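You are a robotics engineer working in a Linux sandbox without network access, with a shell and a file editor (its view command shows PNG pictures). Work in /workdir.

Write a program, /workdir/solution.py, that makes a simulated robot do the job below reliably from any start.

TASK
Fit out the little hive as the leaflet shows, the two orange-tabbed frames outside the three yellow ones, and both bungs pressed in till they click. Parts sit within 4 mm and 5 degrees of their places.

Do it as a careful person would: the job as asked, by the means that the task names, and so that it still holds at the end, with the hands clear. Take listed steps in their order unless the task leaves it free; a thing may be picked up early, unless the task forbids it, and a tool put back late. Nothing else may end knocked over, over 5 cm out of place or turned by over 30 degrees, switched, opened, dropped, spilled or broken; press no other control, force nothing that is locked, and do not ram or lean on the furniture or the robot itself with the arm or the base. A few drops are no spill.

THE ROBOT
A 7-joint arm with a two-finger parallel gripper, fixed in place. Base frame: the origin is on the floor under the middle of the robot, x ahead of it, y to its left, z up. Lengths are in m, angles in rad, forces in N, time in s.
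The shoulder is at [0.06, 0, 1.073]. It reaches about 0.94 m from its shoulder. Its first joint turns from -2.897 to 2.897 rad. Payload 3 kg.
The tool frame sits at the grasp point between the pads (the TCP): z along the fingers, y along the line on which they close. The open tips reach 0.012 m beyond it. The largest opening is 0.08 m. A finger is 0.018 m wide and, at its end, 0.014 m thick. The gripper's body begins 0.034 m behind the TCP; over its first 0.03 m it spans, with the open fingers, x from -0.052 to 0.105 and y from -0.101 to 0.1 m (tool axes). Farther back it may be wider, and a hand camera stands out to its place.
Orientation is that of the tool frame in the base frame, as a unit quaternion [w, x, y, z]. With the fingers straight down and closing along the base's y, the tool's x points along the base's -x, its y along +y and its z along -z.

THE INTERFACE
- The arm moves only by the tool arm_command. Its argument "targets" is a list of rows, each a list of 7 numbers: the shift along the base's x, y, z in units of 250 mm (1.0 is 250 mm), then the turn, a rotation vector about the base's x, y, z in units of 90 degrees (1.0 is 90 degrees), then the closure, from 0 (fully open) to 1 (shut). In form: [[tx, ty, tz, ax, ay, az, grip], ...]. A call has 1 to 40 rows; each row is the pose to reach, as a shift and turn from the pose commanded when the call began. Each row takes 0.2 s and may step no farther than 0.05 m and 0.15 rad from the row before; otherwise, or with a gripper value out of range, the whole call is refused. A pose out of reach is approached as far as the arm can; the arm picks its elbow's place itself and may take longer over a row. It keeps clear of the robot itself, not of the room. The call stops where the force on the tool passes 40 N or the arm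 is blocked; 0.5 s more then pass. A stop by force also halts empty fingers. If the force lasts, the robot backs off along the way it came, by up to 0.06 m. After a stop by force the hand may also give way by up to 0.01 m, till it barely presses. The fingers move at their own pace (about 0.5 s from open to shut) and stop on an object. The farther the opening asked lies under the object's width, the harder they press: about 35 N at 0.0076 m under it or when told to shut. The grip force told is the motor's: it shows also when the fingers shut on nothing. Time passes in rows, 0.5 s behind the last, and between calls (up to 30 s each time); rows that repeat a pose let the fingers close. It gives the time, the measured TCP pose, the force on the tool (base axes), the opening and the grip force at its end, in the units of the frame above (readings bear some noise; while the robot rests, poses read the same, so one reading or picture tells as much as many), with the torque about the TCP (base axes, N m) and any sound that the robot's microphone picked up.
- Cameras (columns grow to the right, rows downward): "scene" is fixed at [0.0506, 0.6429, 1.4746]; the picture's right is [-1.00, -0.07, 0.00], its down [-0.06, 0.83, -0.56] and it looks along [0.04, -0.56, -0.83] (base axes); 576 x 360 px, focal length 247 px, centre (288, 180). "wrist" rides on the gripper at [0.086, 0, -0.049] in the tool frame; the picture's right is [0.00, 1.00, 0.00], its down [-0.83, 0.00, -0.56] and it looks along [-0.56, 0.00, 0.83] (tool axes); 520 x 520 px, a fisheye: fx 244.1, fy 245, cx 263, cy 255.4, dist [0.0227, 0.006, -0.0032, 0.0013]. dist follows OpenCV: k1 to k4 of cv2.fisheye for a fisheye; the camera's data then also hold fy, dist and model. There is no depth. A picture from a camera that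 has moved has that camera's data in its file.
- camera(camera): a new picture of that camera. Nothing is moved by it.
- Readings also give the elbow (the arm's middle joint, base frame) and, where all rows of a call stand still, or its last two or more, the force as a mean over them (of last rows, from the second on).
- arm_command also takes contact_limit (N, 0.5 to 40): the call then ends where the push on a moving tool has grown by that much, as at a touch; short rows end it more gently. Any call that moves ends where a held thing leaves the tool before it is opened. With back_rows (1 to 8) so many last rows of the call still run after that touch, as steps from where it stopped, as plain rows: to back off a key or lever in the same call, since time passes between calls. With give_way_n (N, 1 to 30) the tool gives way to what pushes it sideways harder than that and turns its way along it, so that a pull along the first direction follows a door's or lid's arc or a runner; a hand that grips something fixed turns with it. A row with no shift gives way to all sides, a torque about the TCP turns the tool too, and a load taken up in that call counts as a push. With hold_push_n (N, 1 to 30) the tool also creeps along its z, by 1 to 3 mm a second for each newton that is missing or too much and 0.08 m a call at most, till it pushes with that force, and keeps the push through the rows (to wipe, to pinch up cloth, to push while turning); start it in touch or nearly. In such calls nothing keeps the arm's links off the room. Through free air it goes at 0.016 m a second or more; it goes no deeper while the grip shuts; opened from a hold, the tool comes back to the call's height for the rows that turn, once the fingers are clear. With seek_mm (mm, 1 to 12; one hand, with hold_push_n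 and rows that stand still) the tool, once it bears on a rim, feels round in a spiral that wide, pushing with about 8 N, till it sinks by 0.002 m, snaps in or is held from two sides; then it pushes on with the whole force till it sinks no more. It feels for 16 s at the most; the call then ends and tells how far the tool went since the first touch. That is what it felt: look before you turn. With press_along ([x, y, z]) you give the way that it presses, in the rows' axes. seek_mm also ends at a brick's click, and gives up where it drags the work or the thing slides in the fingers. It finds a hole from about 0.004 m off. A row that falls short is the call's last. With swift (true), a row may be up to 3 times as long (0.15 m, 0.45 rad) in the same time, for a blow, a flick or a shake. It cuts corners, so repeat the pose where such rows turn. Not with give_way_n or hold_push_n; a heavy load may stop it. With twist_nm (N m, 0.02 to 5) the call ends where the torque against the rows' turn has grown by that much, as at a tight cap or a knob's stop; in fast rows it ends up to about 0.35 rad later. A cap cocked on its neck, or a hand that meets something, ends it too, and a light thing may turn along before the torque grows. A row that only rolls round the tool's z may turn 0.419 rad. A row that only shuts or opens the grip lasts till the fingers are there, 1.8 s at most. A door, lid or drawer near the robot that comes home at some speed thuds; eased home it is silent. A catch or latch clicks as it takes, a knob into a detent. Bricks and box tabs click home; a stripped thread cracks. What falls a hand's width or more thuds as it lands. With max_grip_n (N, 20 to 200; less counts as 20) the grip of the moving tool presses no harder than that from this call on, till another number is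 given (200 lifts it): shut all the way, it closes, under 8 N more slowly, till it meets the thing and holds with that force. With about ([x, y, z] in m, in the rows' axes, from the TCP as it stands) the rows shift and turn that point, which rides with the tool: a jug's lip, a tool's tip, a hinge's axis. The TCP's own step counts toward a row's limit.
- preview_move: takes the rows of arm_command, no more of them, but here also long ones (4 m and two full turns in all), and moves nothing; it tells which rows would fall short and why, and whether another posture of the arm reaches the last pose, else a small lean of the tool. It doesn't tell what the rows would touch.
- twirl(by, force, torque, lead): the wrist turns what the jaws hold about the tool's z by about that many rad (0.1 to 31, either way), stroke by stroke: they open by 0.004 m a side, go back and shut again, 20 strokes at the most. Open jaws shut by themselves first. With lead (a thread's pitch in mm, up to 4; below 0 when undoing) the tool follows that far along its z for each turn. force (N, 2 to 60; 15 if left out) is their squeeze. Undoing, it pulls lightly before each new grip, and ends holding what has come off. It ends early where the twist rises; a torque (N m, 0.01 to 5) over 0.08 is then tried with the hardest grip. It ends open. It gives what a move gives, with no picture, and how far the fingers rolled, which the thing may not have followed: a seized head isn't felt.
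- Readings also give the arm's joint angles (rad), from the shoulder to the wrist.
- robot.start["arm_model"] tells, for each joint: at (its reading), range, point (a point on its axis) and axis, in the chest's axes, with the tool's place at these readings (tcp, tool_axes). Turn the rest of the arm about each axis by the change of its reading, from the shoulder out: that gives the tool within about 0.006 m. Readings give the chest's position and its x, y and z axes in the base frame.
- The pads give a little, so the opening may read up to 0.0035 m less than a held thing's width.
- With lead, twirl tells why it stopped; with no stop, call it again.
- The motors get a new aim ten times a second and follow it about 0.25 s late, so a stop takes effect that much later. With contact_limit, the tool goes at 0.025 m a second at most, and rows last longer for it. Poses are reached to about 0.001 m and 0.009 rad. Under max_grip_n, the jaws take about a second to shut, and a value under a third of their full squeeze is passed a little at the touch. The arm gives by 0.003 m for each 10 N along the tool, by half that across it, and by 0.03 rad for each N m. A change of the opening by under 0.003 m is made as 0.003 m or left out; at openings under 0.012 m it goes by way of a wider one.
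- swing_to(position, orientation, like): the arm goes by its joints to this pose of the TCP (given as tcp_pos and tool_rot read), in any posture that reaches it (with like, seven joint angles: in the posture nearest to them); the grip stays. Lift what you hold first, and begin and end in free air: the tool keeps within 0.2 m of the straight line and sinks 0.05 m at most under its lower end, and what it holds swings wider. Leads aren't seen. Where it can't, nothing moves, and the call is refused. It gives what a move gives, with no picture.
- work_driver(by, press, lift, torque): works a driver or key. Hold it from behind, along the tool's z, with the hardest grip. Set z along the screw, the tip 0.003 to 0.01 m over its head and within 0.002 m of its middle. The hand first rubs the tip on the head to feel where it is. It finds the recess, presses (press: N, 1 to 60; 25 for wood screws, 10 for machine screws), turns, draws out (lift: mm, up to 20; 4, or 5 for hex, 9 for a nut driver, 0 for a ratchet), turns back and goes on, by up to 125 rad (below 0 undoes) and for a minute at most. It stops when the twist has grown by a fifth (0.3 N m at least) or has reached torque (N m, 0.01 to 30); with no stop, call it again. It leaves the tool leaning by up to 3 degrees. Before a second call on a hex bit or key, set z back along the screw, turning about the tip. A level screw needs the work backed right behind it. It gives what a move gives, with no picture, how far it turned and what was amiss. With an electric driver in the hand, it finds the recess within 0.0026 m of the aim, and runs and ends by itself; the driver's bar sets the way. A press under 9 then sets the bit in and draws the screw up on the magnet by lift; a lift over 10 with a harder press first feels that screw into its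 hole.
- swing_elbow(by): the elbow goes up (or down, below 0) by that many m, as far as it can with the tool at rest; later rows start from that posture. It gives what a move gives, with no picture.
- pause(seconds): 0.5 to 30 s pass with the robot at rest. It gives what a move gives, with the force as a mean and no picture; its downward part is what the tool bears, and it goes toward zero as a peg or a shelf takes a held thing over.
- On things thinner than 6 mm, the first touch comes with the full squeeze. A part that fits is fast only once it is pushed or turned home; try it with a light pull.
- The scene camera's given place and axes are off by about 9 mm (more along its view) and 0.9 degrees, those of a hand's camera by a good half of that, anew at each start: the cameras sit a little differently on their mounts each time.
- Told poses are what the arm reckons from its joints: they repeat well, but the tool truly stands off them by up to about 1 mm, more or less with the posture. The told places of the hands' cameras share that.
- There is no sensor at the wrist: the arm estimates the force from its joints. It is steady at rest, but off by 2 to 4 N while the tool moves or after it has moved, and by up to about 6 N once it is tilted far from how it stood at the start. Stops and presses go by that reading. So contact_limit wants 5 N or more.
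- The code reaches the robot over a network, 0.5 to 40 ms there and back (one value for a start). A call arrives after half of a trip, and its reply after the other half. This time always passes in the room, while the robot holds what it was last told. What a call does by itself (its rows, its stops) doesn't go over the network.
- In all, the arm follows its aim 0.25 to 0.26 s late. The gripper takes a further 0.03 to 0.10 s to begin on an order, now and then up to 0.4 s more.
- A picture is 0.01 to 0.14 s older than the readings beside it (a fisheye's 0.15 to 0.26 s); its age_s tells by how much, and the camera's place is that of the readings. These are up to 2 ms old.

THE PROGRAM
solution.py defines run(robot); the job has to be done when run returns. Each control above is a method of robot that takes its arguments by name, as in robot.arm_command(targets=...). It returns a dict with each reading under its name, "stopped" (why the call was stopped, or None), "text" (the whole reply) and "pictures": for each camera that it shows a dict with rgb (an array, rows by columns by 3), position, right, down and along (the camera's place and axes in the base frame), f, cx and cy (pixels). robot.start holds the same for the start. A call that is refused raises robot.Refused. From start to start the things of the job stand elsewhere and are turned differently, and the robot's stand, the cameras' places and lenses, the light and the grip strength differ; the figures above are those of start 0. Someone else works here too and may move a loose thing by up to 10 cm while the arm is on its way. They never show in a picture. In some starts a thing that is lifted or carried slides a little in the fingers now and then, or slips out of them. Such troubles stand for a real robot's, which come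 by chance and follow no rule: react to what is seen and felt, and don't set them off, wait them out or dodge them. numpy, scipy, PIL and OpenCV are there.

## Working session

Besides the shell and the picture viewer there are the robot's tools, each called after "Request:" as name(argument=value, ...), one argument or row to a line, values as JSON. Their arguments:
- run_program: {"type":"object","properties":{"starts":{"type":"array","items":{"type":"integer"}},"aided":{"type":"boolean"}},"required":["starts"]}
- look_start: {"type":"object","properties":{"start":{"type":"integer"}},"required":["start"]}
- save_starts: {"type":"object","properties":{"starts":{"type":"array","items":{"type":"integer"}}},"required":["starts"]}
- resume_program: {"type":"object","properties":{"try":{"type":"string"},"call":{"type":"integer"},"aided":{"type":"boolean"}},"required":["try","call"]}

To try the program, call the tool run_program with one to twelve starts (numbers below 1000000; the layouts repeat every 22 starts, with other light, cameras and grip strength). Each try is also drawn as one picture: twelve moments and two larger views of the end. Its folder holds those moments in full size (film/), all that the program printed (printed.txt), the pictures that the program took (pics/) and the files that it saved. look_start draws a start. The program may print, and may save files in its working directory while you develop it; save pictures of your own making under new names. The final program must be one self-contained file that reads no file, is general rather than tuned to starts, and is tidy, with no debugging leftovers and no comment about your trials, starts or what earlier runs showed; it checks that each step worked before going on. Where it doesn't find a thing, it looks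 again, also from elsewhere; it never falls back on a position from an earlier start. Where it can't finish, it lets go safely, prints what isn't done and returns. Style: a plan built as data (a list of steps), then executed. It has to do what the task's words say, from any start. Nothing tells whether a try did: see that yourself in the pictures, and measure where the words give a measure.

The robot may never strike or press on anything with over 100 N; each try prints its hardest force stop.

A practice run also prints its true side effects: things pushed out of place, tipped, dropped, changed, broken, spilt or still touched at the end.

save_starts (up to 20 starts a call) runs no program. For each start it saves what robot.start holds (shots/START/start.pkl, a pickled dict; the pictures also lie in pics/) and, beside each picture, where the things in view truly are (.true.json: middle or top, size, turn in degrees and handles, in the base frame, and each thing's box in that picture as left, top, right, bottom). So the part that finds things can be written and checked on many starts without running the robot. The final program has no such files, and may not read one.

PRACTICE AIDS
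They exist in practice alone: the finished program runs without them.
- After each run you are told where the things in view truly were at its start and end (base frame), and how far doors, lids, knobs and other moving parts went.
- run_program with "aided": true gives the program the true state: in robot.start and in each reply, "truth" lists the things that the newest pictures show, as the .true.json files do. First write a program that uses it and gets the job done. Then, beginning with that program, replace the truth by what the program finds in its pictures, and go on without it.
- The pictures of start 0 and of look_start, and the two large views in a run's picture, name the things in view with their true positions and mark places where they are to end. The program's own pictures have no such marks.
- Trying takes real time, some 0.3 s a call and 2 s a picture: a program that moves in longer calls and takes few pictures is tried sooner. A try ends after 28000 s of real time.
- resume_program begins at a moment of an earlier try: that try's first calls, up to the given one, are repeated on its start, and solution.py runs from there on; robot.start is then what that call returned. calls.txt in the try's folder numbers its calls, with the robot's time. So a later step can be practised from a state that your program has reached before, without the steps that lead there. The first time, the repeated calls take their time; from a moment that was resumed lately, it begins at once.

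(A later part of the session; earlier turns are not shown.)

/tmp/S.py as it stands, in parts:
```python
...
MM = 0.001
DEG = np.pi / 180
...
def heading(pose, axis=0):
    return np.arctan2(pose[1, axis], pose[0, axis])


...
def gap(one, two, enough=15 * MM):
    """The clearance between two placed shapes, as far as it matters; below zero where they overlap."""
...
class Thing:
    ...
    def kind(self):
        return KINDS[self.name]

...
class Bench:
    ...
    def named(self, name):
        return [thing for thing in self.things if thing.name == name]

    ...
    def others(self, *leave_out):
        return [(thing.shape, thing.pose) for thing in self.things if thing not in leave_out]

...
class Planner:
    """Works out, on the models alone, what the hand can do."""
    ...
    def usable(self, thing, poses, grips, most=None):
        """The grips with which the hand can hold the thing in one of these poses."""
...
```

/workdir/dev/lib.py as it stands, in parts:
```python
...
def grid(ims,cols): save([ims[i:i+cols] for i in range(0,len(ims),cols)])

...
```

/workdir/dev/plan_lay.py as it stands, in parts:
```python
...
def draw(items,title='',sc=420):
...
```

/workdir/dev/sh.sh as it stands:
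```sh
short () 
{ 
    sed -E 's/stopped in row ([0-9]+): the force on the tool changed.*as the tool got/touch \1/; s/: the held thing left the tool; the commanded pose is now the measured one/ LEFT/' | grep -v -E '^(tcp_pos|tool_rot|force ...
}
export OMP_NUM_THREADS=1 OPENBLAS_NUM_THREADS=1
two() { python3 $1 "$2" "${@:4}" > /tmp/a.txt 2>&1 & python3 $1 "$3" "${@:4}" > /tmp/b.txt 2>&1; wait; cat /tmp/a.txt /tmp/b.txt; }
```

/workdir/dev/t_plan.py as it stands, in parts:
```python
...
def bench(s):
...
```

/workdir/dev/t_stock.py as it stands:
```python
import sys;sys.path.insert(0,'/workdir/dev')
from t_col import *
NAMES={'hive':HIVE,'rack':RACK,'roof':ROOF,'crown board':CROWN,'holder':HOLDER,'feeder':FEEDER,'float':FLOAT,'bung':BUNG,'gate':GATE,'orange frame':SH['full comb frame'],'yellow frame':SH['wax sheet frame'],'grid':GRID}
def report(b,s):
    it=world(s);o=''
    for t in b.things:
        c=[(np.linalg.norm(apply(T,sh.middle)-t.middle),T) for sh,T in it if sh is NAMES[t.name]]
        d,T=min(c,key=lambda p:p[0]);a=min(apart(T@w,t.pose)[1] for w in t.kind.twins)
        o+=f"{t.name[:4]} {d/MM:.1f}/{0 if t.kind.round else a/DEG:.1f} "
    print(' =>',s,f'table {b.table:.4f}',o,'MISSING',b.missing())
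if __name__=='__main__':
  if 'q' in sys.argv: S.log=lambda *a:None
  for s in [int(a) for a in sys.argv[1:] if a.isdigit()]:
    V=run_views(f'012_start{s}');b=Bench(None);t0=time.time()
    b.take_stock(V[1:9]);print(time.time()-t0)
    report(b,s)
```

```bash
cd /workdir; cat src/g_planner.py src/i_plan.py
```

```text
# ---------------------------------------------------------------- choosing grips and spots

STEEPEST = 62 * DEG
WRIST_RADIUS = 85 * MM
RISES = np.array([0, 7, 16, 30, 50, 80, 120]) * MM
MARGINS = np.array([8, 5, 3, 1.8, 1]) * MM


@dataclass
class Way:
    """How a thing gets to a goal: the grip, the opening to take it with, and its pose when it is let go.

    rest: its pose after that, if it isn't put in its seat.  drag: it stays on the table.
    """
    grip: Grip
    opening: float
    goal: np.ndarray
    cost: float
    rest: np.ndarray = None
    drag: bool = False

    @property
    def final(self):
        return self.rest is None


def lean_of(tool):
    return np.arccos(np.clip(-tool[2, 2], -1, 1))


def between(a, b, share):
    return shift(*(a[:3, 3] + share * (b - a)[:3, 3])) @ turn(*(share * rotvec(b @ inv(a)))) @ shift(*-a[:3, 3]) @ a


class Planner:
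    """Works out, on the models alone, what the hand can do."""

    def __init__(self, bench):
        self.bench, self.reach = bench, bench.arm.reach
        self.failures = []

    def possible(self, pose, grips):
        """The grips on a thing in that pose that come from above and keep the hand off the table."""
        rows = pose[2] @ np.array([grip.pose for grip in grips]).reshape(-1, 4, 4)
        ups = np.c_[rows[:, 0], -np.abs(rows[:, 1]), rows[:, 2]]
        fingers = (ups @ FINGER.corners.T).min(1) + ups[:, 1] * [grip.width / 2 + 3 * MM for grip in grips]
        lowest = rows[:, 3] + np.minimum(fingers, (rows[:, :3] @ PALM.corners.T).min(1))
        return list(itertools.compress(grips, (ups[:, 2] < -np.cos(STEEPEST)) & (lowest > self.bench.table + 0.8 * MM)))

    def reachable(self, thing, pairs):
        """For each (pose, grip), whether the arm gets there, and straight up from there till all is clear."""
        level = self.bench.level(thing)
        tools = [raised(pose @ grip.pose, rise) for pose, grip in pairs
                 for rise in (0, max(level - apply(pose, thing.shape.corners)[:, 2].min(), 50 * MM))]
        if not tools:
            return []
        joints, reached = self.reach.solve(tools)
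        wrists = self.reach.wrists(joints)
        for shape, pose in self.bench.others(thing):
            reached &= shape.distance(apply(inv(pose), wrists)) > WRIST_RADIUS
        return (reached & (wrists[:, 2] > self.bench.table + WRIST_RADIUS)).reshape(-1, 2).all(1)

    def opening(self, thing, pose, grip, margins=MARGINS):
        """The widest opening with which the hand gets straight down to the grip; None too if it has failed twice there."""
        path = [raised(pose @ grip.pose, rise) for rise in RISES]
        if sum(np.less(apart(path[0], failure), (8 * MM, 12 * DEG)).all() for failure in self.failures) > 1:
            return None
        own = [(thing.shape, pose)]
        if any(self.bench.room([(PALM, tool)], thing) < 2 * MM or clearance([(PALM, tool)], own) < MM for tool in path):
            return None
        for margin in margins:
            opening = min(grip.width + 2 * margin, 0.08)
            fingers = [finger for tool in path for finger in hand_parts(tool, opening)[1:]]
            if self.bench.room(fingers, thing) > margin / 3 - 0.9 * MM and clearance(fingers, own) > -0.1 * MM:
                return opening
        return None

    def best(self, thing, start, goals, grips, spare=0.25, most_spin=7.0):
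        """The best way from the start to one of the goals, each given as (pose, cost); None if there is none."""
        grips = self.possible(start, grips)
        grips = list(itertools.compress(grips, self.reachable(thing, [(start, grip) for grip in grips])))
        options = sorted(((grip.cost + cost + lean_of(start @ grip.pose) ** 2 + 3 * lean_of(goal @ grip.pose) ** 2, goal, grip)
                          for goal, cost in goals for grip in self.possible(goal, grips)), key=lambda option: option[0])
        best, openings = None, {}
        for first in range(0, len(options), 60):
            batch = options[first:first + 60]
            for cost, goal, grip in itertools.compress(batch, self.reachable(thing, [option[1:] for option in batch])):
                if best and best.cost < cost + spare:
                    return best
                if grip not in openings:
                    openings[grip] = self.opening(thing, start, grip)
                if openings[grip] and self.opening(thing, goal, grip, MARGINS[-1:]):
                    spin = np.ptp(self.reach.solve([start @ grip.pose, goal @ grip.pose])[0][:, 6])
                    cramped = max(0.0, 8 * MM - self.bench.room([(PALM, start @ grip.pose)], thing))
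                    cost += 0.03 * spin + 0.04 * (2 * MARGINS[0] + grip.width - openings[grip] + 2 * cramped) / MM
                    if spin < most_spin and (not best or cost < best.cost):
                        best = Way(grip, openings[grip], goal, cost)
        return best

    def usable(self, thing, poses, grips, most=None):
        """The grips with which the hand can hold the thing in one of these poses."""
        pairs = [(pose, grip) for pose in poses for grip in self.possible(pose, grips)]
        found = []
        for pose, grip in itertools.compress(pairs, self.reachable(thing, pairs)):
            if grip not in found and self.opening(thing, pose, grip, MARGINS[-1:]):
                found.append(grip)
                if len(found) == most:
                    break
        return found

    def seats(self, step, base):
        """The poses in which the step's part may be let go, each with a cost."""
        return [(raised(base @ step.seat @ turn(x=step.slant) @ twin, fall), fall / 0.02)
                for twin in KINDS[step.part].twins for fall in np.arange(step.fall, -MM, -2.5 * MM)]

    def upright(self, step, grips):
        """The grips with which the step's part can be put in without the hand leaning too far."""
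        return [grip for grip in grips if grip.square and lean_of(step.seat @ grip.pose) < step.lean]

    def next_move(self, thing, step):
        """The way to the thing's seat, or else to a spot from which it can be taken anew.

        Only if the usual grips won't do, any grip is tried, with all that the step allows at need.
        """
        return (self.first_move(thing, step, thing.kind.grips, 1)
                or self.first_move(thing, replace(step, **step.at_need), thing.kind.all_grips, 3))

    def first_move(self, thing, step, grips, most):
        """The first move of a plan that sets the thing down as seldom as it can, and `most` times at the most."""
        seats = self.seats(step, self.bench.named(step.base)[0].pose)
        way = self.best(thing, thing.pose, seats, self.upright(step, grips))
        if way:
            return way
        now = self.usable(thing, [thing.pose], grips)
        then = self.usable(thing, [seat for seat, _ in seats], self.upright(step, grips), 250)
        for _ in range(most if now else 0):
            landings = [(raised(rest, self.bench.table), raised(tilted, self.bench.table), cost)
                        for rest, tilted, cost in thing.kind.landings]
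            landings = [landing for landing in landings if self.possible(landing[0], then)]
            way = self.halfway(thing, landings, now, then)
            if way:
                return way
            then = list({grip: None for _, tilted, _ in landings for grip in self.possible(tilted, grips)
                         if grip.square and grip not in now})
        return None

    def halfway(self, thing, landings, now, then):
        """The way to a free spot where the thing is put with one of the first grips and taken with one of the second."""
        options = []
        for rest, tilted, cost in landings:
            put, take = (self.likeliest(pose, self.possible(pose, grips)) for pose, grips in ((tilted, now), (rest, then)))
            if put:
                hardship = sum(grip.cost + lean_of(pose @ grip.pose) ** 2 for pose, grip in ((tilted, put[0]), (rest, take[0])))
                options.append((cost + hardship, cost, rest, tilted, put, take))
        for _, extra, rest, tilted, put, take in sorted(options, key=lambda option: option[0])[:5]:
            ways = []
            for cost, spot in self.spots(thing, rest, 2500 if thing.big else 400):
                free = [grip for grip in take if self.bench.room([(PALM, spot @ grip.pose)], thing) > 8 * MM]
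                onward = free and self.best(thing, spot, [(spot, 0)], free)
                way = onward and self.to_spot(thing, spot @ inv(rest) @ tilted, put)
                if way:
                    ways.append(replace(way, rest=spot, cost=way.cost + extra + cost + onward.cost))
                    if len(ways) == 8:
                        break
            if ways:
                return min(ways, key=lambda way: way.cost)
        return None

    def likeliest(self, pose, grips):
        return sorted(grips, key=lambda grip: grip.cost + lean_of(pose @ grip.pose) ** 2)[:16]

    def to_spot(self, thing, spot, grips):
        """The way to a spot on the table.  Big things that stand on it are dragged, if nothing is in their path."""
        if thing.big and abs(thing.pose[2] - spot[2]).max() < 6 * MM:
            path = [between(thing.pose, spot, share) for share in np.linspace(0, 1, 9)]
            whole = self.bench.whole(thing)
            least = min(self.bench.room([(thing.shape, thing.pose)], *whole) - MM, 4 * MM)
            if self.bench.room([(thing.shape, pose) for pose in path], *whole) > least:
                planner = self.supposing({part: raised(part.pose, -1) for part in whole if part is not thing})
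                way = planner.best(thing, thing.pose, [(spot, 0)], grips, most_spin=2.8)
                if way and all(self.bench.room([(PALM, pose @ way.grip.pose)], *whole) > 2 * MM for pose in path):
                    return replace(way, rest=spot, drag=True)
            return None
        return self.best(thing, thing.pose, [(spot, 0)], [grip for grip in grips if grip.square])

    def spots(self, thing, rest, most=2500):
        """Poses in this rest with room around them, each with a cost: the freest and nearest first."""
        bench, big = self.bench, thing.big
        others = bench.others(*bench.whole(thing))
        grid = np.stack(np.meshgrid(*[np.arange(low, high, 0.02) for low, high in WORK_AREA.T], [0.0]), -1).reshape(-1, 3)
        grid = grid[self.reach.radius(grid) > 0.42]
        taken = cKDTree(np.vstack([apply(pose, shape.face)[::3, :2] for shape, pose in others]))
        free, way = taken.query(grid[:, :2])[0], np.linalg.norm((grid - thing.middle)[:, :2], axis=1)
        far = np.maximum(self.reach.radius(grid) - 0.7, 0)
        costs = 5 * way + 3 * far if big else way + 3 * far - 6 * np.minimum(free, 0.15)
        yaws = np.array([0, 15, -15, 30, -30, 50, -50, 70, -70, 90, -90] if big else range(-180, 180, 30)) * DEG
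        order = [(cost + abs(yaw) * (0.6 if big else 0.03), k, yaw)
                 for k, cost in enumerate(costs) if free[k] > 0.045 and (way[k] < 0.25 or not big) for yaw in yaws]
        for cost, k, yaw in sorted(order):
            spot = shift(*grid[k]) @ turn(z=heading(thing.pose) + yaw) @ rest
            if bench.on_ground(thing.shape, spot, 10 * MM) and clearance([(thing.shape, spot)], others) > 10 * MM:
                yield cost, spot
                most -= 1
                if not most:
                    return

    def way_out(self, thing, hand):
        """The shift that gets the thing, and the hand that holds it, free of its neighbours: None if straight up will do."""
        def ease(way):
            parts = [(shape, shift(*(way * far)) @ pose) for shape, pose in [(thing.shape, thing.pose), *hand] for far in RISES[1:]]
            return min(self.bench.room(parts, thing), 0) + 4 * MM * way[2]
        axes = [axis * np.sign(axis[2]) for axis in thing.pose[:3, :3].T if 0.5 < abs(axis[2]) < 0.99]
        best = max(axes, key=ease, default=None)
        return shift(*(best * 70 * MM)) if axes and ease(best) > ease(np.array([0, 0, 1.0])) else None

    def supposing(self, poses):
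        """A planner for the bench with some things at other poses."""
        bench = copy.copy(self.bench)
        bench.things = [Thing(thing.name, poses[thing]) if thing in poses else thing for thing in bench.things]
        return Planner(bench)

    def hinders(self, hive, step, todo):
        """Whether the hive, at that pose, has the step's seat out of reach or is in the way of taking its part."""
        bench = self.bench
        poses = {thing: hive @ inv(bench.hive.pose) @ thing.pose for thing in bench.whole(bench.hive)}
        for earlier in todo[:todo.index(step) + 1]:
            thing = next((thing for thing in bench.named(earlier.part) if thing not in poses), None)
            base = next((poses[base] for base in bench.named(earlier.base) if base in poses), None)
            if thing is None or base is None:
                return False
            if earlier is not step:
                poses[thing] = base @ earlier.seat
        planner, grips = self.supposing(poses), thing.kind.grips
        sources = [thing.pose] + [raised(rest, bench.table) for rest in thing.kind.stowed or thing.kind.rests[:2]]
        brought = [grip for pose in sources for grip in self.possible(pose, self.upright(step, grips))]
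        if not planner.usable(thing, [seat for seat, _ in self.seats(step, base)], list(dict.fromkeys(brought)), 1):
            return True
        without = self.supposing({key: raised(pose, -1) for key, pose in poses.items()})
        return not planner.usable(thing, [thing.pose], grips, 1) and bool(without.usable(thing, [thing.pose], grips, 1))

    def hive_move(self, urgent, todo):
        """If the hive hinders an urgent step, the least move that cures it: best for all steps still to do."""
        hive = self.bench.hive
        hindered = [step for step in urgent if self.hinders(hive.pose, step, todo)]
        if not hindered:
            return None
        ways = []
        for _, spot in self.spots(hive, raised(hive.kind.rests[0], self.bench.table)):
            way = self.to_spot(hive, spot, hive.kind.grips)
            if way and not any(self.hinders(spot, step, todo) for step in dict.fromkeys(hindered + urgent)):
                ways.append((sum(self.hinders(spot, step, todo) for step in todo), way))
                if ways[-1][0] == 0 or len(ways) == 12:
                    break
        return min(ways, key=lambda pair: pair[0], default=(0, None))[1]


# ---------------------------------------------------------------- the job

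@dataclass(eq=False)
class Step:
    """One part and its seat in the frame of the thing that takes it.

    entry: how high above its seat the part is free.  blind: the part hides its seat from the camera.
    lean: how far the hand may lean.  aside: how far the part keeps off the wall down to its entry.
    slant: how it leans on its way in.  fall: how far it may slide home by itself.  press: it has to click.
    covers: it hides the parts that went in before.  at_need: looser figures, for when there is no way otherwise.
    """
    words: str
    part: str
    base: str
    seat: np.ndarray
    entry: float
    blind: bool = False
    lean: float = 21 * DEG
    aside: float = 0.0
    slant: float = 0.0
    fall: float = 0.0
    press: bool = False
    covers: bool = False
    at_need: dict = field(default_factory=dict)


LEANING = {"lean": 50 * DEG, "fall": 10 * MM}
PLAN = [
    Step("orange frame in slot 1", "orange frame", "hive", at(-93, 0, 26), 82 * MM, at_need=LEANING),
    Step("orange frame in slot 5", "orange frame", "hive", at(23, 0, 26), 82 * MM, at_need=LEANING),
    Step("yellow frame in slot 2", "yellow frame", "hive", at(-64, 0, 26), 82 * MM, at_need=LEANING),
    Step("yellow frame in slot 3", "yellow frame", "hive", at(-35, 0, 26), 82 * MM, at_need=LEANING),
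    Step("yellow frame in slot 4", "yellow frame", "hive", at(-6, 0, 26), 82 * MM, at_need=LEANING),
    Step("grid beside the frames", "grid", "hive", at(47.5, 0, 20), 88 * MM, at_need=LEANING),
    Step("feeder behind the grid", "feeder", "hive", at(83, 0, 68), 40 * MM),
    Step("float in the feeder", "float", "feeder", at(0, 0, 4), 38 * MM),
    Step("gate in front of the entrance", "gate", "hive", at(0, -70.3, 14), 39 * MM,
         lean=41 * DEG, aside=8 * MM, slant=2.5 * DEG, fall=20 * MM, at_need={"lean": 56 * DEG}),
    Step("crown board on the hive", "crown board", "hive", at(0, 0, 122), 12 * MM, blind=True, covers=True),
    Step("first bung pressed in", "bung", "crown board", at(-70, 0, 1), 10 * MM, press=True),
    Step("second bung pressed in", "bung", "crown board", at(70, 0, 1), 10 * MM, press=True),
    Step("roof on top", "roof", "hive", at(0, 0, 118), 38 * MM, blind=True, lean=41 * DEG),
]


def run(robot):
    job = Job(robot, PLAN)
    try:
        job.bench.survey()
        for _ in range(2 * len(PLAN)):
            if job.todo():
                import pickle; pickle.dump(dict(things=[(t.name, t.pose, t.fitted) for t in job.bench.things], mount=job.bench.mount, table=job.bench.table, rgb=job.bench.table_rgb, ground=job.bench.ground, time=job.arm.reply["time_s"], asked=job.arm.asked, reach=job.arm.reach.__dict__), open(f"state{PLAN.index(job.todo()[0])}.pkl", "wb")) #DEV
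                job.do(job.todo()[0])
    except Trouble as trouble:
        print(f"Stopped: {trouble}.")
    try:
        job.stand_clear()
    except Trouble as trouble:
        print(f"The hand could not stand clear: {trouble}.")
    print(f"Not done: {'; '.join(step.words for step in job.todo())}." if job.todo() else "The hive is fitted out.")
```

```bash
cd /workdir; cat src/h_job.py; cat dev/t_next.py dev/t_state.py dev/x_log.py dev/x_slip.py dev/build.py
```

```text
# ---------------------------------------------------------------- doing a step

ATTEMPTS = 14
# Shifts in the seat's frame (mm) that are tried in turn while a part meets something on its way in.
NUDGES = [(0, 0), (0, 0), (0, 1.5), (0, -1.5), (1.8, 0), (-1.8, 0), (2, 2), (-2, -2), (2, -2), (-2, 2)]


class Job:
    """Takes, carries and fits the parts, and checks each of these."""

    def __init__(self, robot, plan):
        self.arm = Arm(robot)
        self.bench = Bench(self.arm)
        self.planner = Planner(self.bench)
        self.plan, self.done = plan, {}
        self.taken = self.way = self.origin = None

    def todo(self):
        return [step for step in self.plan if step not in self.done]

    def base(self, step):
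        return self.bench.named(step.base)[0]

    def do(self, step):
        """Carry out a step, unless earlier ones turn out to want doing again."""
        log("==", step.words, self.arm.reply["time_s"]) #DEV
        if step.covers and not self.review():
            return
        for _ in range(ATTEMPTS):
            thing, way = self.choose(step)
            log("  way", thing.name, way.final, way.drag, lean_of(thing.pose @ way.grip.pose) / DEG, lean_of(way.goal @ way.grip.pose) / DEG, way.grip.width / MM, way.opening / MM, way.goal[:3, 3] / MM, np.arccos(way.goal[2, 2].clip(-1, 1)) / DEG, way.grip in thing.kind.grips) #DEV
            try:
                self.bring(thing, way, step)
            except Trouble as trouble:
                print(f"{step.words}: {trouble}")
                log("  TROUBLE", trouble) #DEV
                self.recover(thing)
                if thing.name == step.part and not step.press and self.near_seat(thing, step):
                    self.check(thing, step)
            if step in self.done:
                return
        raise Trouble(f"no success in {ATTEMPTS} attempts")

    def choose(self, step):
        """The next thing to move, and how.  The hive can only be moved until it is covered."""
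        bench, todo = self.bench, self.todo()
        if not any(done.covers for done in self.done):
            way = self.planner.hive_move(todo if step.covers else [step], todo)
            if way:
                return bench.hive, way
        for look_again in (False, True):
            loose = [thing for thing in bench.named(step.part) if not thing.fitted]
            if not loose:
                loose = [Thing(step.part, bench.hive.pose)]
                bench.find_again(loose[0])
                bench.things += loose
            elif look_again:
                self.planner.failures.clear()
                bench.find_again(self.taken if self.taken in loose else loose[0])
            ways = [(thing, way) for thing in loose for way in [self.planner.next_move(thing, step)] if way]
            if ways:
                return min(ways, key=lambda pair: (pair[0] is not self.taken, not pair[1].final, pair[1].cost))
        raise Trouble(f"there is no way to bring the {step.part} to its place")

    def bring(self, thing, way, step):
        """Move the thing that way, unless a last look shows that the way has to be planned anew."""
        measured = way.final and step.blind
        if measured and not (self.measure(self.base(step)) and self.measure(thing)):
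            return
        if not self.hover(thing, way, 3 * MM if measured else 0):
            return
        self.take(thing, way)
        if way.final:
            self.put_in(thing, way, step)
            if not self.check(thing, step):
                raise Trouble(f"the {thing.name} does not sit in its place")
        else:
            (self.drag if way.drag else self.put_down)(thing, way)
            self.locate(thing)

    def locate(self, thing):
        if not self.bench.confirm(thing, [self.bench.look_at(thing)]):
            self.bench.find_again(thing)

    def measure(self, thing):
        """Get the thing's pose as exactly as can be.  False if it had to be looked for."""
        if self.bench.confirm(thing, self.bench.look_around(thing), 2.5 * MM):
            return True
        self.bench.find_again(thing)
        return False

    def hover(self, thing, way, slack):
        """Go above the grip, and see whether the thing is still where the way was planned from."""
        arm, bench, planned = self.arm, self.bench, thing.pose
        arm.asked = way.opening
        over = bench.above(raised(thing.pose @ way.grip.pose, 50 * MM))
        bench.go_to(over)
        if not bench.confirm(thing, [bench.look()], slack=slack):
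            self.locate(thing)
        if not thing.kind.same(planned, thing.pose, 8 * MM, 8 * DEG):
            return False
        thing.pose = thing.kind.nearest(thing.pose, planned)
        if apart(arm.tool, over)[0] > 5 * MM:
            bench.go_to(over)
        return True

    def take(self, thing, way):
        arm, bench, grip = self.arm, self.bench, way.grip
        tool = thing.pose @ grip.pose
        self.taken, self.way, self.origin = thing, way, thing.pose
        arm.settle(raised(tool, arm.tool[2, 3] - tool[2, 3]))
        if arm.lower(tool, 25 * MM) > 3 * MM:
            log("   met at", off(tool, arm.tool), arm.reply["force"], arm.reply["wrist_torque"]) #DEV
            self.planner.failures.append(tool)
            raise Trouble(f"the hand met something on its way to the {thing.name}")
        arm.set_opening(0.0 if grip.square else grip.width - 2.5 * MM)
        log("   grip", arm.opening / MM, arm.reply["grip_force"], off(tool, arm.tool)) #DEV
        if not self.holds() or arm.opening > grip.width + 3 * MM:
            arm.set_opening(way.opening)
            self.planner.failures.append(tool)
            raise Trouble(f"the fingers missed the {thing.name}")
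        bench.held, bench.in_hand = thing, inv(grip.pose)
        out = self.planner.way_out(thing, hand_parts(tool, grip.width))
        if out is not None:
            log("   out", out[:3, 3] / MM) #DEV
            arm.feel(out @ arm.tool, 15.0)
            self.must_hold()

    def carry_over(self, goal):
        """Bring the held thing straight above the goal, and look at it there."""
        self.bench.go_to(self.bench.above(raised(goal @ inv(self.bench.in_hand), 20 * MM)))
        self.must_hold()
        return self.bench.look()

    def holds(self):
        return self.arm.opening > max(self.way.grip.width - 5 * MM, 1.2 * MM)

    def must_hold(self):
        if not self.holds():
            raise Trouble(f"the {self.bench.held.name} slipped out of the fingers")

    def sink(self, goal, gently, beyond):
        """Lower the held thing to the goal, and a little beyond if it isn't borne there.  Returns the height left."""
        arm, tool = self.arm, goal @ inv(self.bench.in_hand)
        arm.settle(raised(tool, arm.tool[2, 3] - tool[2, 3]))
        left = arm.lower(raised(tool, -beyond), gently + beyond) - beyond
        self.must_hold()
        return left

    def release(self):
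        """Open as far as there is room, and rise."""
        arm, bench, thing = self.arm, self.bench, self.bench.held
        grip = Grip(inv(bench.in_hand), self.way.grip.width, 0)
        bench.moved(thing, arm.tool @ bench.in_hand)
        bench.held = None
        arm.set_opening(self.planner.opening(thing, thing.pose, grip, MARGINS[1:]) or grip.width + 2.5 * MM)
        arm.move(raised(arm.tool, 25 * MM), 0.01)
        self.rise()

    def rise(self):
        self.arm.move(self.bench.above(self.arm.tool), rest=2)

    def put_down(self, thing, way):
        self.carry_over(way.goal)
        left = self.sink(way.goal, 15 * MM, 1.0 * MM)
        log("   put down", left / MM) #DEV
        if left > 6 * MM:
            raise Trouble(f"something is in the way of the {thing.name}")
        self.release()
        self.bench.moved(thing, way.rest)

    def drag(self, thing, way):
        arm, start, goal = self.arm, self.arm.tool, way.goal
        tool = goal @ inv(thing.pose) @ start
        distance, angle = apart(start, tool)
        count = int(max(distance / (4.5 * MM), angle / (1.5 * DEG))) + 1
        path = [between(thing.pose, goal, share) @ inv(thing.pose) @ start for share in np.arange(1, count + 1) / count]
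        arm.run(path + [tool] * 2, contact_limit=22.0)
        log("   dragged", off(tool, arm.tool), arm.reply["force"], arm.opening / MM) #DEV
        self.bench.in_hand = inv(start) @ thing.pose
        self.release()

    def put_in(self, thing, way, step):
        bench = self.bench
        base = self.base(step)
        seat = inv(base.pose) @ way.goal
        fall = (seat - step.seat)[2, 3]
        self.arm.clicked = False
        for nudge in NUDGES:
            view = self.carry_over(base.pose @ seat)
            if not step.blind and not self.sight(base, view):
                continue
            goal = base.pose @ at(*nudge, 0) @ seat
            if bench.room(hand_parts(goal @ inv(bench.in_hand), way.grip.width - 2 * MM), thing) < -2.5 * MM:
                raise Trouble(f"the {thing.name} has shifted too far in the fingers")
            free = step.entry - fall + 4 * MM
            if step.aside and self.sink(raised(goal, free) @ shift(y=-step.aside), 0, 0) > 3 * MM:
                continue
            left = self.sink(goal, free, 0.0 if fall > MM else 2 * MM)
            log("   left", nudge, left / MM, self.arm.reply["force"], self.arm.reply["wrist_torque"]) #DEV
            if step.blind and left > 3 * MM: keep = bench.in_hand; bench.look(); log("   goal", goal[:3, 3] / MM, heading(goal) / DEG); bench.in_hand = keep #DEV
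            if step.press and left < 10 * MM:
                self.arm.press()
                left = (self.arm.tool @ bench.in_hand - goal)[2, 3]
                log("   pressed", left / MM, self.arm.clicked) #DEV
            if left < 3 * MM or step.press and self.arm.clicked:
                return self.release()
        raise Trouble(f"the {thing.name} does not go in")

    def sight(self, base, view):
        """Correct the pose of what takes the part.  False if it had to be looked for."""
        hive = self.bench.hive
        if any(self.bench.confirm(thing, [view], 3 * MM) for thing in dict.fromkeys([base, hive])):
            return True
        self.bench.find_again(hive)
        return False

    def near_seat(self, thing, step):
        return thing.kind.same(thing.pose, self.base(step).pose @ step.seat, 5 * MM, 6 * DEG)

    def sits(self, thing, step, views):
        """Whether the views show the thing in the step's seat."""
        kind = thing.kind
        seat = kind.nearest(self.base(step).pose @ step.seat, thing.pose)
        spread = np.array([1.5 * DEG, 1.5 * DEG, 1.5 * DEG * (not kind.round), 1.5 * MM, 1.5 * MM, 3 * MM])
        pose, share = fit(kind.shape, seat, views, seat @ shift(*kind.shape.middle), spread, self.bench.screens(thing))
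        log("   sits", thing.name, share, off(seat, pose)) #DEV
        sunk = np.clip((seat - pose)[2, 3], 0, 3 * MM)
        thing.pose = seat
        return share > 0.35 and kind.same(raised(pose, sunk), seat, 3.5 * MM, 4.5 * DEG)

    def check(self, thing, step):
        """See that the part sits in its place; if the first look doesn't show that, look from the best place."""
        bench, views = self.bench, []
        thing.pose = thing.kind.nearest(self.base(step).pose @ step.seat, thing.pose)
        for from_here in (not step.fall, False):
            views.append(bench.look() if from_here else bench.look_at(thing, upright=True, unlike=views))
            if not step.blind:
                bench.confirm(self.base(step), views, 2 * MM)
            if self.sits(thing, step, views):
                self.done[step], thing.fitted = thing, True
                return True
        return False

    def review(self):
        """Before the hive is covered: whether all its parts still sit.  The steps of the others are to do again."""
        bench, count = self.bench, len(self.done)
        views = bench.look_around(bench.hive)
        if not bench.confirm(bench.hive, views):
            bench.find_again(bench.hive)
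            views = bench.look_around(bench.hive)
        for step, thing in list(self.done.items()):
            if not self.sits(thing, step, views) and not self.check(thing, step):
                print(f"{step.words}: the {thing.name} has left its place")
                del self.done[step]
                thing.fitted = False
                bench.find_again(thing)
        return len(self.done) == count

    def let_go(self):
        """Put back what the hand still holds, and rise with open fingers."""
        arm, bench = self.arm, self.bench
        if bench.held and self.holds() and not self.way.drag:
            try:
                self.carry_over(self.origin)
                self.sink(self.origin, 0.1, 1.0 * MM)
            except Trouble as trouble:
                print(trouble)
        if bench.held and self.holds():
            self.release()
        elif bench.held:
            bench.moved(bench.held, arm.tool @ bench.in_hand)
            bench.held = None
        self.rise()
        arm.asked = 0.08

    def recover(self, thing):
        """After trouble: free the hand and find out where the thing is now."""
        self.let_go()
        self.bench.find_again(thing, [self.origin] if thing is self.taken else [])

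    def stand_clear(self):
        self.let_go()
        self.arm.move(raised(self.arm.tool, 50 * MM))


import sys;sys.path.insert(0,'/workdir/dev')
from t_state import *
def route(run,n,step,taken=None,most=5):
    b=load(run,n);P=Planner(b);st=PLAN[step];t0=time.time()
    taken=state(run,n).get('taken') if taken is None else taken
    th=b.things[taken] if taken is not None else [t for t in b.named(st.part) if not t.fitted][0]
    o=f'{run} {n} {th.name} at {(th.middle/MM).round()} tilt {np.arccos(th.pose[2,2].clip(-1,1))/DEG:.0f}: '
    for k in range(most):
        w=P.next_move(th,st)
        if not w: o+='STUCK';break
        o+=f"[{lean_of(th.pose@w.grip.pose)/DEG:.0f}>{lean_of(w.goal@w.grip.pose)/DEG:.0f} w{w.grip.width/MM:.0f}/{w.opening/MM:.0f} at{(w.grip.pose[:3,3]/MM).round()} tilt{np.arccos(w.goal[2,2].clip(-1,1))/DEG:.0f} {'drag' if w.drag else ''}{'FINAL' if w.final else (w.rest[:2,3]/MM).round()}] "
        if w.final: break
        th.pose=w.rest
    print(o,f'{time.time()-t0:.0f}s',flush=True)
    return b,P,th
if __name__=='__main__':
    for a in eval(sys.argv[1]): route(*a)
import sys;sys.path.insert(0,'/workdir/dev')
from t_stock import *
def load(run,n):
    st=state(run,n)
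    class A: pass
    a=A();a.reach=Reach.__new__(Reach);a.reach.__dict__.update(st['reach'])
    b=Bench(a);b.things=[Thing(*t) for t in st['things']];b.mount,b.table,b.table_rgb,b.ground=st['mount'],st['table'],st['rgb'],st['ground']
    return b
if __name__=='__main__':
  for s in eval(sys.argv[2]):
    b=load(f'{sys.argv[1]}_start{s}/'[:-1],0) if 0 else load(f'{sys.argv[1]}_start{s}',0);report(b,s%22)
import json, pickle
_look = Bench.look
def _look2(b):
    cam = b.arm.robot.camera
    got = {}
    class R:
        def camera(s, camera):
            got.update(cam(camera=camera)); return got
    real, b.arm.robot = b.arm.robot, R()
    try: v = _look(b)
    finally: b.arm.robot = real
    tr = got.get("truth") or []
    tr = tr["things"] if isinstance(tr, dict) and "things" in tr else tr
    b.truth = {**getattr(b, "truth", {}), **{n: [t for t in tr if t["name"] == n] for n in {t["name"] for t in tr}}}
    print(json.dumps(dict(t=got.get("time_s"), opening=v.opening, held=b.held and b.held.name, truth=tr, things=[(t.name, t.pose.round(5).tolist(), t.fitted) for t in b.things])), file=open("looks.jsonl", "a"))
    return v
Bench.look = _look2
_TN={'hive':'hive box','orange frame':'full comb frame','yellow frame':'wax sheet frame','grid':'queen excluder grid','feeder':'green feeder','float':'cork float','gate':'entrance gate','crown board':'crown board','bung':'red bung','roof':'hive roof'}
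_again = Bench.find_again
def _again2(b, thing, hints=()):
    b.truth = {}
    first = sum(1 for _ in open("looks.jsonl"))
    try: _again(b, thing, hints)
    finally:
        tt = [t for t in b.truth.get(_TN.get(thing.name), []) if all(np.linalg.norm(x.middle - t["centre"]) > .008 for x in b.named(thing.name) if x is not thing)]
        log("   TRUTH look", first, [(t["centre"], t["tilt"]) for t in tt], "hive frame", apply(inv(b.hive.pose), thing.middle) / MM)
Bench.find_again = _again2
_choose = Job.choose
def _choose2(j, step):
    b = j.bench; j.n = getattr(j, "n", 0) + 1
    if j.taken is not None and not j.taken.fitted:
        pickle.dump(dict(things=[(t.name, t.pose, t.fitted) for t in b.things], mount=b.mount, table=b.table, rgb=b.table_rgb, ground=b.ground, time=j.arm.reply["time_s"], asked=j.arm.asked, reach=j.arm.reach.__dict__, step=j.plan.index(step), taken=b.things.index(j.taken)), open(f"state{100 + j.n}.pkl", "wb"))
        log("  state", 100 + j.n)
    return _choose(j, step)
Job.choose = _choose2
import random
DROPS = 3
_carry = Job.carry_over
def _carry2(j, goal):
    b, arm = j.bench, j.arm
    if not hasattr(j, "drops"):
        j.rnd = random.Random(int(abs(b.hive.pose[0, 3]) * 1e7))
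        j.drops = set(j.rnd.sample(POOL, DROPS))
    n = PLAN.index(j.todo()[0])
    if n in j.drops and apart(b.held.pose, goal)[0] > .03 and np.linalg.norm(arm.tool[:3, 3] - (j.origin @ j.way.grip.pose)[:3, 3]) < .01:
        j.drops.remove(n)
        tool = b.above(raised(goal @ inv(b.in_hand), .02))
        got = []; real = arm.run; arm.run = lambda poses, **o: got.append(poses) or True
        arm.travel(tool, b.level(), b.outline(), 0.03); arm.run = real
        poses = got[0]; cut = j.rnd.randint(int(.2 * len(poses)), len(poses) - 1)
        if cut > 30:
            if not arm.run(poses[:cut - 20]): raise Trouble(arm.reply["stopped"])
            poses, cut = poses[cut - 20:], 20
        rows = [[*((p - arm.tool)[:3, 3] / 0.25), *(rotvec(p @ inv(arm.tool)) / (np.pi / 2)), 1 if i < cut else 1 - (j.way.grip.width + .010) / .08] for i, p in enumerate(poses[:min(cut + 2, len(poses))] + [poses[min(cut + 1, len(poses) - 1)]] * 3)]
        arm._note(arm.robot.arm_command(targets=np.round(rows, 5).tolist()))
        arm.move(raised(arm.tool, .03))
        arm.set_opening(0.0)
        log("  FORCED DROP", cut, len(poses), arm.opening / MM)
        raise Trouble("forced drop")
    return _carry(j, goal)
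Job.carry_over = _carry2
_do = Job.do
def _do2(j, step):
    try: _do(j, step)
    except Trouble as t:
        print("GAVE UP", step.words, t); log("GAVE UP", t)
        j.let_go()
        j.plan = [s for s in j.plan if s is not step and s.base != step.part]
        j.bad = getattr(j, "bad", 0) + 1
        if j.bad > 1: raise
Job.do = _do2
POOL = [0, 1, 2, 3, 4, 5, 6, 9, 12]
ATTEMPTS = 8
import glob,sys
src=''.join(open(f).read() for f in sorted(glob.glob('/workdir/src/*.py')))
if 'final' in sys.argv: src=''.join(l for l in src.splitlines(True) if not l.rstrip().endswith('#DEV'))
for a in sys.argv[1:]:
    if a.endswith('.py'): src+='\n\n'+open(a).read()
open('/workdir/solution.py','w').write(src.rstrip()+'\n')
compile(src,'solution.py','exec');print(len(src.splitlines()),'lines')
```

```bash
cd /workdir; source dev/sh.sh; cat dev/t_route.py; cat /tmp/route_3.txt | cut -c1-220 | head -60; two dev/t_next.py "[('022_start2',103,1)]" "[('022_start7',103,1),('022_start4',1,1)]"
```

```text
import sys;sys.path.insert(0,'/workdir/dev')
from t_plan import *
from plan_lay import draw
ims=[]
for s in eval(sys.argv[1]):
    b=bench(s);P=Planner(b);o=f'{s:2d} ';t0=time.time()
    for n,st in enumerate(PLAN):
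        t1=time.time();todo=PLAN[n:]
        w=P.hive_move(todo if st.part=='crown board' else todo[:1],todo) if n<10 else None
        if w: d,a=apart(b.hive.pose,w.goal);o+=f'HIVE@{n} {d/MM:.0f}mm {a/DEG:.0f}deg ({time.time()-t1:.0f}s) ';b.moved(b.hive,w.rest)
        for k in range(4):
            c=[(P.next_move(t,st),t) for t in b.named(st.part) if not t.fitted][:1]
            w,th=c[0]
            if not w: o+=f'**{st.part} STUCK** ';break
            tag=f'{lean_of(th.pose@w.grip.pose)/DEG:.0f}>{lean_of(w.goal@w.grip.pose)/DEG:.0f}'
            if w.final:
                if k or st.part=='gate' or tag!='0>0': o+=f'{st.part[:2]}{tag}'+(f' fall{(w.goal[2,3]-.754)/MM:.0f} ' if st.part=='gate' else ' ')
                if st.part=='gate' and 'draw' in sys.argv: ims.append(draw(b.others()+hand_parts(th.pose@w.grip.pose,.03),str(s)))
                break
            o+=f'{st.part[:2].upper()}[{tag} {apart(th.pose,w.goal)[0]/MM:.0f}] ';th.pose=w.rest
        th.pose=b.named(st.base)[0].pose@st.seat;th.fitted=True
    print(o,f'{time.time()-t0:.0f}s',flush=True)
if ims: grid(ims,4)
 0 fe15>15 fl15>15 GA[15>14 256] ga56>2 fall20 bu15>15 bu15>15 RO[30>30 119] ro0>0  7s
 1 GA[45>16 127] ga56>2 fall20 HIVE@9 64mm 70deg (37s) bu15>15 bu15>15 ro20>20  43s
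 2 fl15>15 GA[15>14 35] ga56>2 fall20 RO[21>21 70] ro10>10  7s
 3 GA[0>9 76] ga56>2 fall20 ro20>20  6s
 4 fl15>15 GA[15>14 22] ga56>3 fall20 bu15>15 RO[13>13 58] ro0>0  7s
 5 fl15>15 GA[1>1 43] ga56>2 fall20 RO[31>31 121] ro10>10  9s
 6 GA[15>14 239] ga56>2 fall20 ro10>10  7s
 7 ga27>7 fall0 ro30>30  3s
 8 or15>15 FL[30>30 287] fl0>0 GA[15>14 99] ga56>2 fall20 ro40>40  10s
 9 GA[15>14 61] ga56>2 fall20 bu15>15 RO[30>30 153] ro0>0  9s
10 fl15>15 GA[15>14 167] ga56>2 fall20 RO[13>13 61] ro0>0  7s
11 or15>15 gr15>15 HIVE@6 48mm 15deg (2s) fe15>15 fl15>15 GA[15>14 53] ga56>2 fall20 cr15>15 BU[30>30 110] bu0>0 bu15>15 RO[24>24 89] ro10>10  12s
12 fe15>15 HIVE@8 39mm 0deg (3s) ga56>2 fall20 bu15>15 RO[31>31 104] ro0>0  7s
13 GA[0>29 251] ga56>2 fall20 cr15>15  11s
14 or15>15 ye15>15 GA[15>14 63] ga56>2 fall20 RO[31>31 131] ro0>0  7s
15 GA[15>14 53] ga56>3 fall20 bu15>15 bu15>15 ro20>20  7s
16 GA[15>14 411] ga56>2 fall20 RO[21>21 74] ro0>0  7s
17 GA[1>1 170] ga56>2 fall20 RO[30>30 112] ro0>0  8s
18 GA[15>14 46] ga56>2 fall20 RO[31>31 82] ro10>10  7s
19 GA[30>31 20] ga56>2 fall20 ro30>30  11s
20 GA[15>14 115] ga56>2 fall20 cr15>15 bu15>15 bu15>15 RO[21>21 80] ro20>20  8s
21 GA[30>26 317] ga56>3 fall20 ro20>20  6s
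022_start2 103 orange frame at [649. -39. 749.] tilt 88: STUCK 9s
022_start7 103 orange frame at [823.  36. 748.] tilt 88: STUCK 8s
022_start4 1 orange frame at [869.  45. 749.] tilt 88: STUCK 3s
```

```bash
cd /workdir; source dev/sh.sh; two dev/t_route.py "list(range(0,11))" "list(range(11,22))" | tee /tmp/route_4.txt; cat dev/plan_lay.py | head -40
```

```text
 0 fe15>15 fl15>15 GA[15>14 256] ga56>2 fall17 bu15>15 bu15>15 RO[30>30 119] ro0>0  6s
 1 GA[45>16 127] ga56>2 fall17 **bung STUCK** ro20>20  69s
 2 fl15>15 GA[15>14 35] ga56>2 fall17 RO[21>21 70] ro10>10  6s
 3 GA[0>9 76] ga56>2 fall17 ro20>20  5s
 4 GA[15>14 22] ga56>3 fall17 bu15>15 RO[13>13 58] ro0>0  7s
 5 fl15>15 GA[1>1 43] ga56>2 fall17 RO[31>31 121] ro10>10  8s
 6 GA[15>14 239] ga56>2 fall17 ro10>10  6s
 7 ga27>7 fall0 ro30>30  2s
 8 or15>15 FL[30>30 287] fl0>0 GA[15>14 99] ga56>2 fall17 ro40>40  10s
 9 GA[15>14 61] ga56>2 fall17 bu15>15 RO[30>30 153] ro0>0  8s
10 fl15>15 GA[15>14 167] ga56>2 fall17 RO[13>13 61] ro0>0  7s
11 or15>15 gr15>15 HIVE@6 53mm 15deg (8s) fe15>15 fl15>15 HIVE@8 20mm 0deg (2s) GA[15>14 53] ga56>2 fall20 cr15>15 bu15>15 bu15>15 RO[24>24 125] ro0>0  17s
12 fe15>15 HIVE@8 39mm 0deg (2s) ga56>2 fall17 bu15>15 RO[31>31 104] ro0>0  6s
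13 GA[0>29 175] ga56>2 fall17 cr15>15  10s
14 or15>15 ye15>15 GA[15>14 63] ga56>2 fall17 RO[31>31 131] ro0>0  7s
15 GA[15>14 53] ga56>3 fall17 bu15>15 bu15>15 ro20>20  7s
16 GA[15>14 411] ga56>2 fall17 RO[21>21 74] ro0>0  6s
17 GA[1>1 170] ga56>2 fall17 RO[30>30 112] ro0>0  8s
18 GA[15>14 46] ga56>2 fall17 RO[31>31 82] ro10>10  7s
19 GA[30>31 22] ga56>2 fall17 ro30>30  9s
20 GA[15>14 115] ga56>2 fall17 cr15>15 bu15>15 bu15>15 RO[21>21 80] ro20>20  7s
21 GA[30>26 317] ga56>3 fall17 ro20>20  5s
import sys;sys.path.insert(0,'/workdir/dev')
from t_col import *
import pickle
def draw(items,title='',sc=420):
    im=np.full((int(.72*sc),int(1.15*sc),3),255,np.uint8)
    P=lambda p:np.c_[(0.8-p[:,1])*sc,(1.02-p[:,0])*sc].astype(np.int32)
    for r in (0.53,0.79): cv2.circle(im,tuple(int(v) for v in P(np.array([[0.06,0]]))[0]),int(r*sc),(200,200,200),1)
    col={'blue':(80,140,220),'wood':(200,160,100),'dark':(60,60,60),'green':(0,140,0),'red':(230,0,0),'gold':(220,150,0),'pine':(230,210,150),'cork':(170,110,50),'slate':(150,150,170),'metal':(255,0,255),'hand':(0,0,0)}
    for sh,T in items:
        for c,pc in zip(sh.colours,sh.pieces):
            h=cv2.convexHull(P(apply(T,pc)))
            if c=='hand': cv2.polylines(im,[h],True,(0,0,0))
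            else: cv2.fillConvexPoly(im,h,col.get(c,(180,180,0)))
    cv2.putText(im,title,(3,20),0,0.6,(0,0,0),2)
    return im
if __name__=='__main__':
    ims=[]
    for s in range(22):
        it=world(s);st=pickle.load(open(f'shots/{s}/start.pkl','rb'));R=Reach(st)
        T=[T for sh,T in it if sh is ROOF][0]
        ang=wrap(2*(heading(T)-R.azimuth(T[:3,3])))/2/DEG
        print(s,'shoulder',R.shoulder.round(3),'roof r %.3f ang %.0f'%(R.radius(T[:3,3]),ang))
        ims.append(draw(it,str(s)))
    grid(ims,4)
```

```bash
cd /workdir; source dev/sh.sh; cat dev/t_plan.py | head -40; cat > /tmp/l1.py <<'E'
import sys;sys.path.insert(0,'/workdir/dev')
from t_plan import *
from plan_lay import draw
b=bench(1);P=Planner(b)
for t in b.things: print(t.name,(t.middle/MM).round(),round(heading(t.pose)/DEG))
for t in b.named('bung'):
    print(t.middle, len(P.usable(t,[t.pose],t.kind.grips)), len(P.usable(t,[t.pose],t.kind.all_grips)))
    for o in b.things:
        if o is not t:
            g=gap((t.shape,t.pose),(o.shape,o.pose),.08)
            if g<.08: print('  ',o.name,g)
grid([draw(b.others(),'1',sc=900)],1)
E
python3 /tmp/l1.py; ls runs | grep -E 'start(1|23)$'
```

```text
import sys;sys.path.insert(0,'/workdir/dev')
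from t_stock import *
class FakeArm:
    def __init__(s,st): s.reach=Reach(st)
def bench(s):
    st=pickle.load(open(f'shots/{s}/start.pkl','rb'));b=Bench(FakeArm(st))
    for sh,T in world(s):
        n=[k for k,v in NAMES.items() if v is sh][0]
        T=T.copy()
        if sh is HIVE or abs(apply(T,sh.corners)[:,2].min()-0.74)<0.002: T[2,3]+=0.74-apply(T,sh.corners)[:,2].min()
        b.things.append(Thing(n,T))
    b.ground=ConvexHull(np.vstack([apply(p,sh.corners)[:,:2] for sh,p in b.others()])).equations
    return b
if __name__=='__main__':
  for s in eval(sys.argv[1]):
    b=bench(s);P=Planner(b);o=f'{s:2d} ';t0=time.time()
    for st in PLAN:
        base=b.named(st.base)[0];seat=base.pose@st.seat
        th=[t for t in b.named(st.part) if not t.fitted][0]
        goals=[(raised(seat@turn(x=st.slant)@w,f),f/0.02) for w in th.kind.twins for f in np.arange(0,st.fall+MM,4*MM)]
        G=[g for g in th.kind.grips if g.square]
        w=P.best(th,th.pose,goals,G)
        if w: o+=f'{st.part[:2]}{lean_of(w.goal@w.grip.pose)/DEG:.0f}/{(w.opening-w.grip.width)/2/MM:.0f} '
        else:
            a=P.best(th,th.pose,[(th.pose,0)],th.kind.grips); c=any(P.best(th,g,[(g,0)],G) for g,_ in goals)
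            o+=f"{st.part[:2].upper()}[{'%.0f'%(lean_of(th.pose@a.grip.pose)/DEG) if a else 'NOPICK'}{',r%.0f'%(np.arcsin(abs((th.pose@a.grip.pose)[2,1]))/DEG) if a and not a.grip.square else ''}{'' if c else ' NOSEAT'}] "
        th.pose=seat;th.fitted=True
    print(o,f'{time.time()-t0:.0f}s',flush=True)
hive [711. 224. 806.] -88
orange frame [ 705. -124.  797.] -90
yellow frame [705. -10. 797.] -90
yellow frame [705. -86. 797.] -90
yellow frame [ 705. -200.  797.] -90
orange frame [ 705. -162.  797.] -90
grid [705. -48. 794.] -90
feeder [525. -40. 766.] -90
float [ 582. -214.  763.] 106
gate [557.  34. 752.] -26
crown board [516. 540. 754.] -82
roof [703. 519. 777.] -87
bung [478. 221. 751.] 95
bung [675.  42. 751.] -69
rack [ 705. -105.  783.] 0
holder [497.  97. 753.] 0
[0.478  0.221  0.7515] 156 261
   holder 0.07370527229852797
[0.675  0.042  0.7515] 0 0
   hive 0.041553450236588914
   yellow frame 0.030082171569475853
   grid 0.06908217156947588
   gate 0.06205986588370259
   rack 0.002082171569475849
002_start1
009_start1
012_start1
016_start1
018_start1
019_start1
022_start1
```

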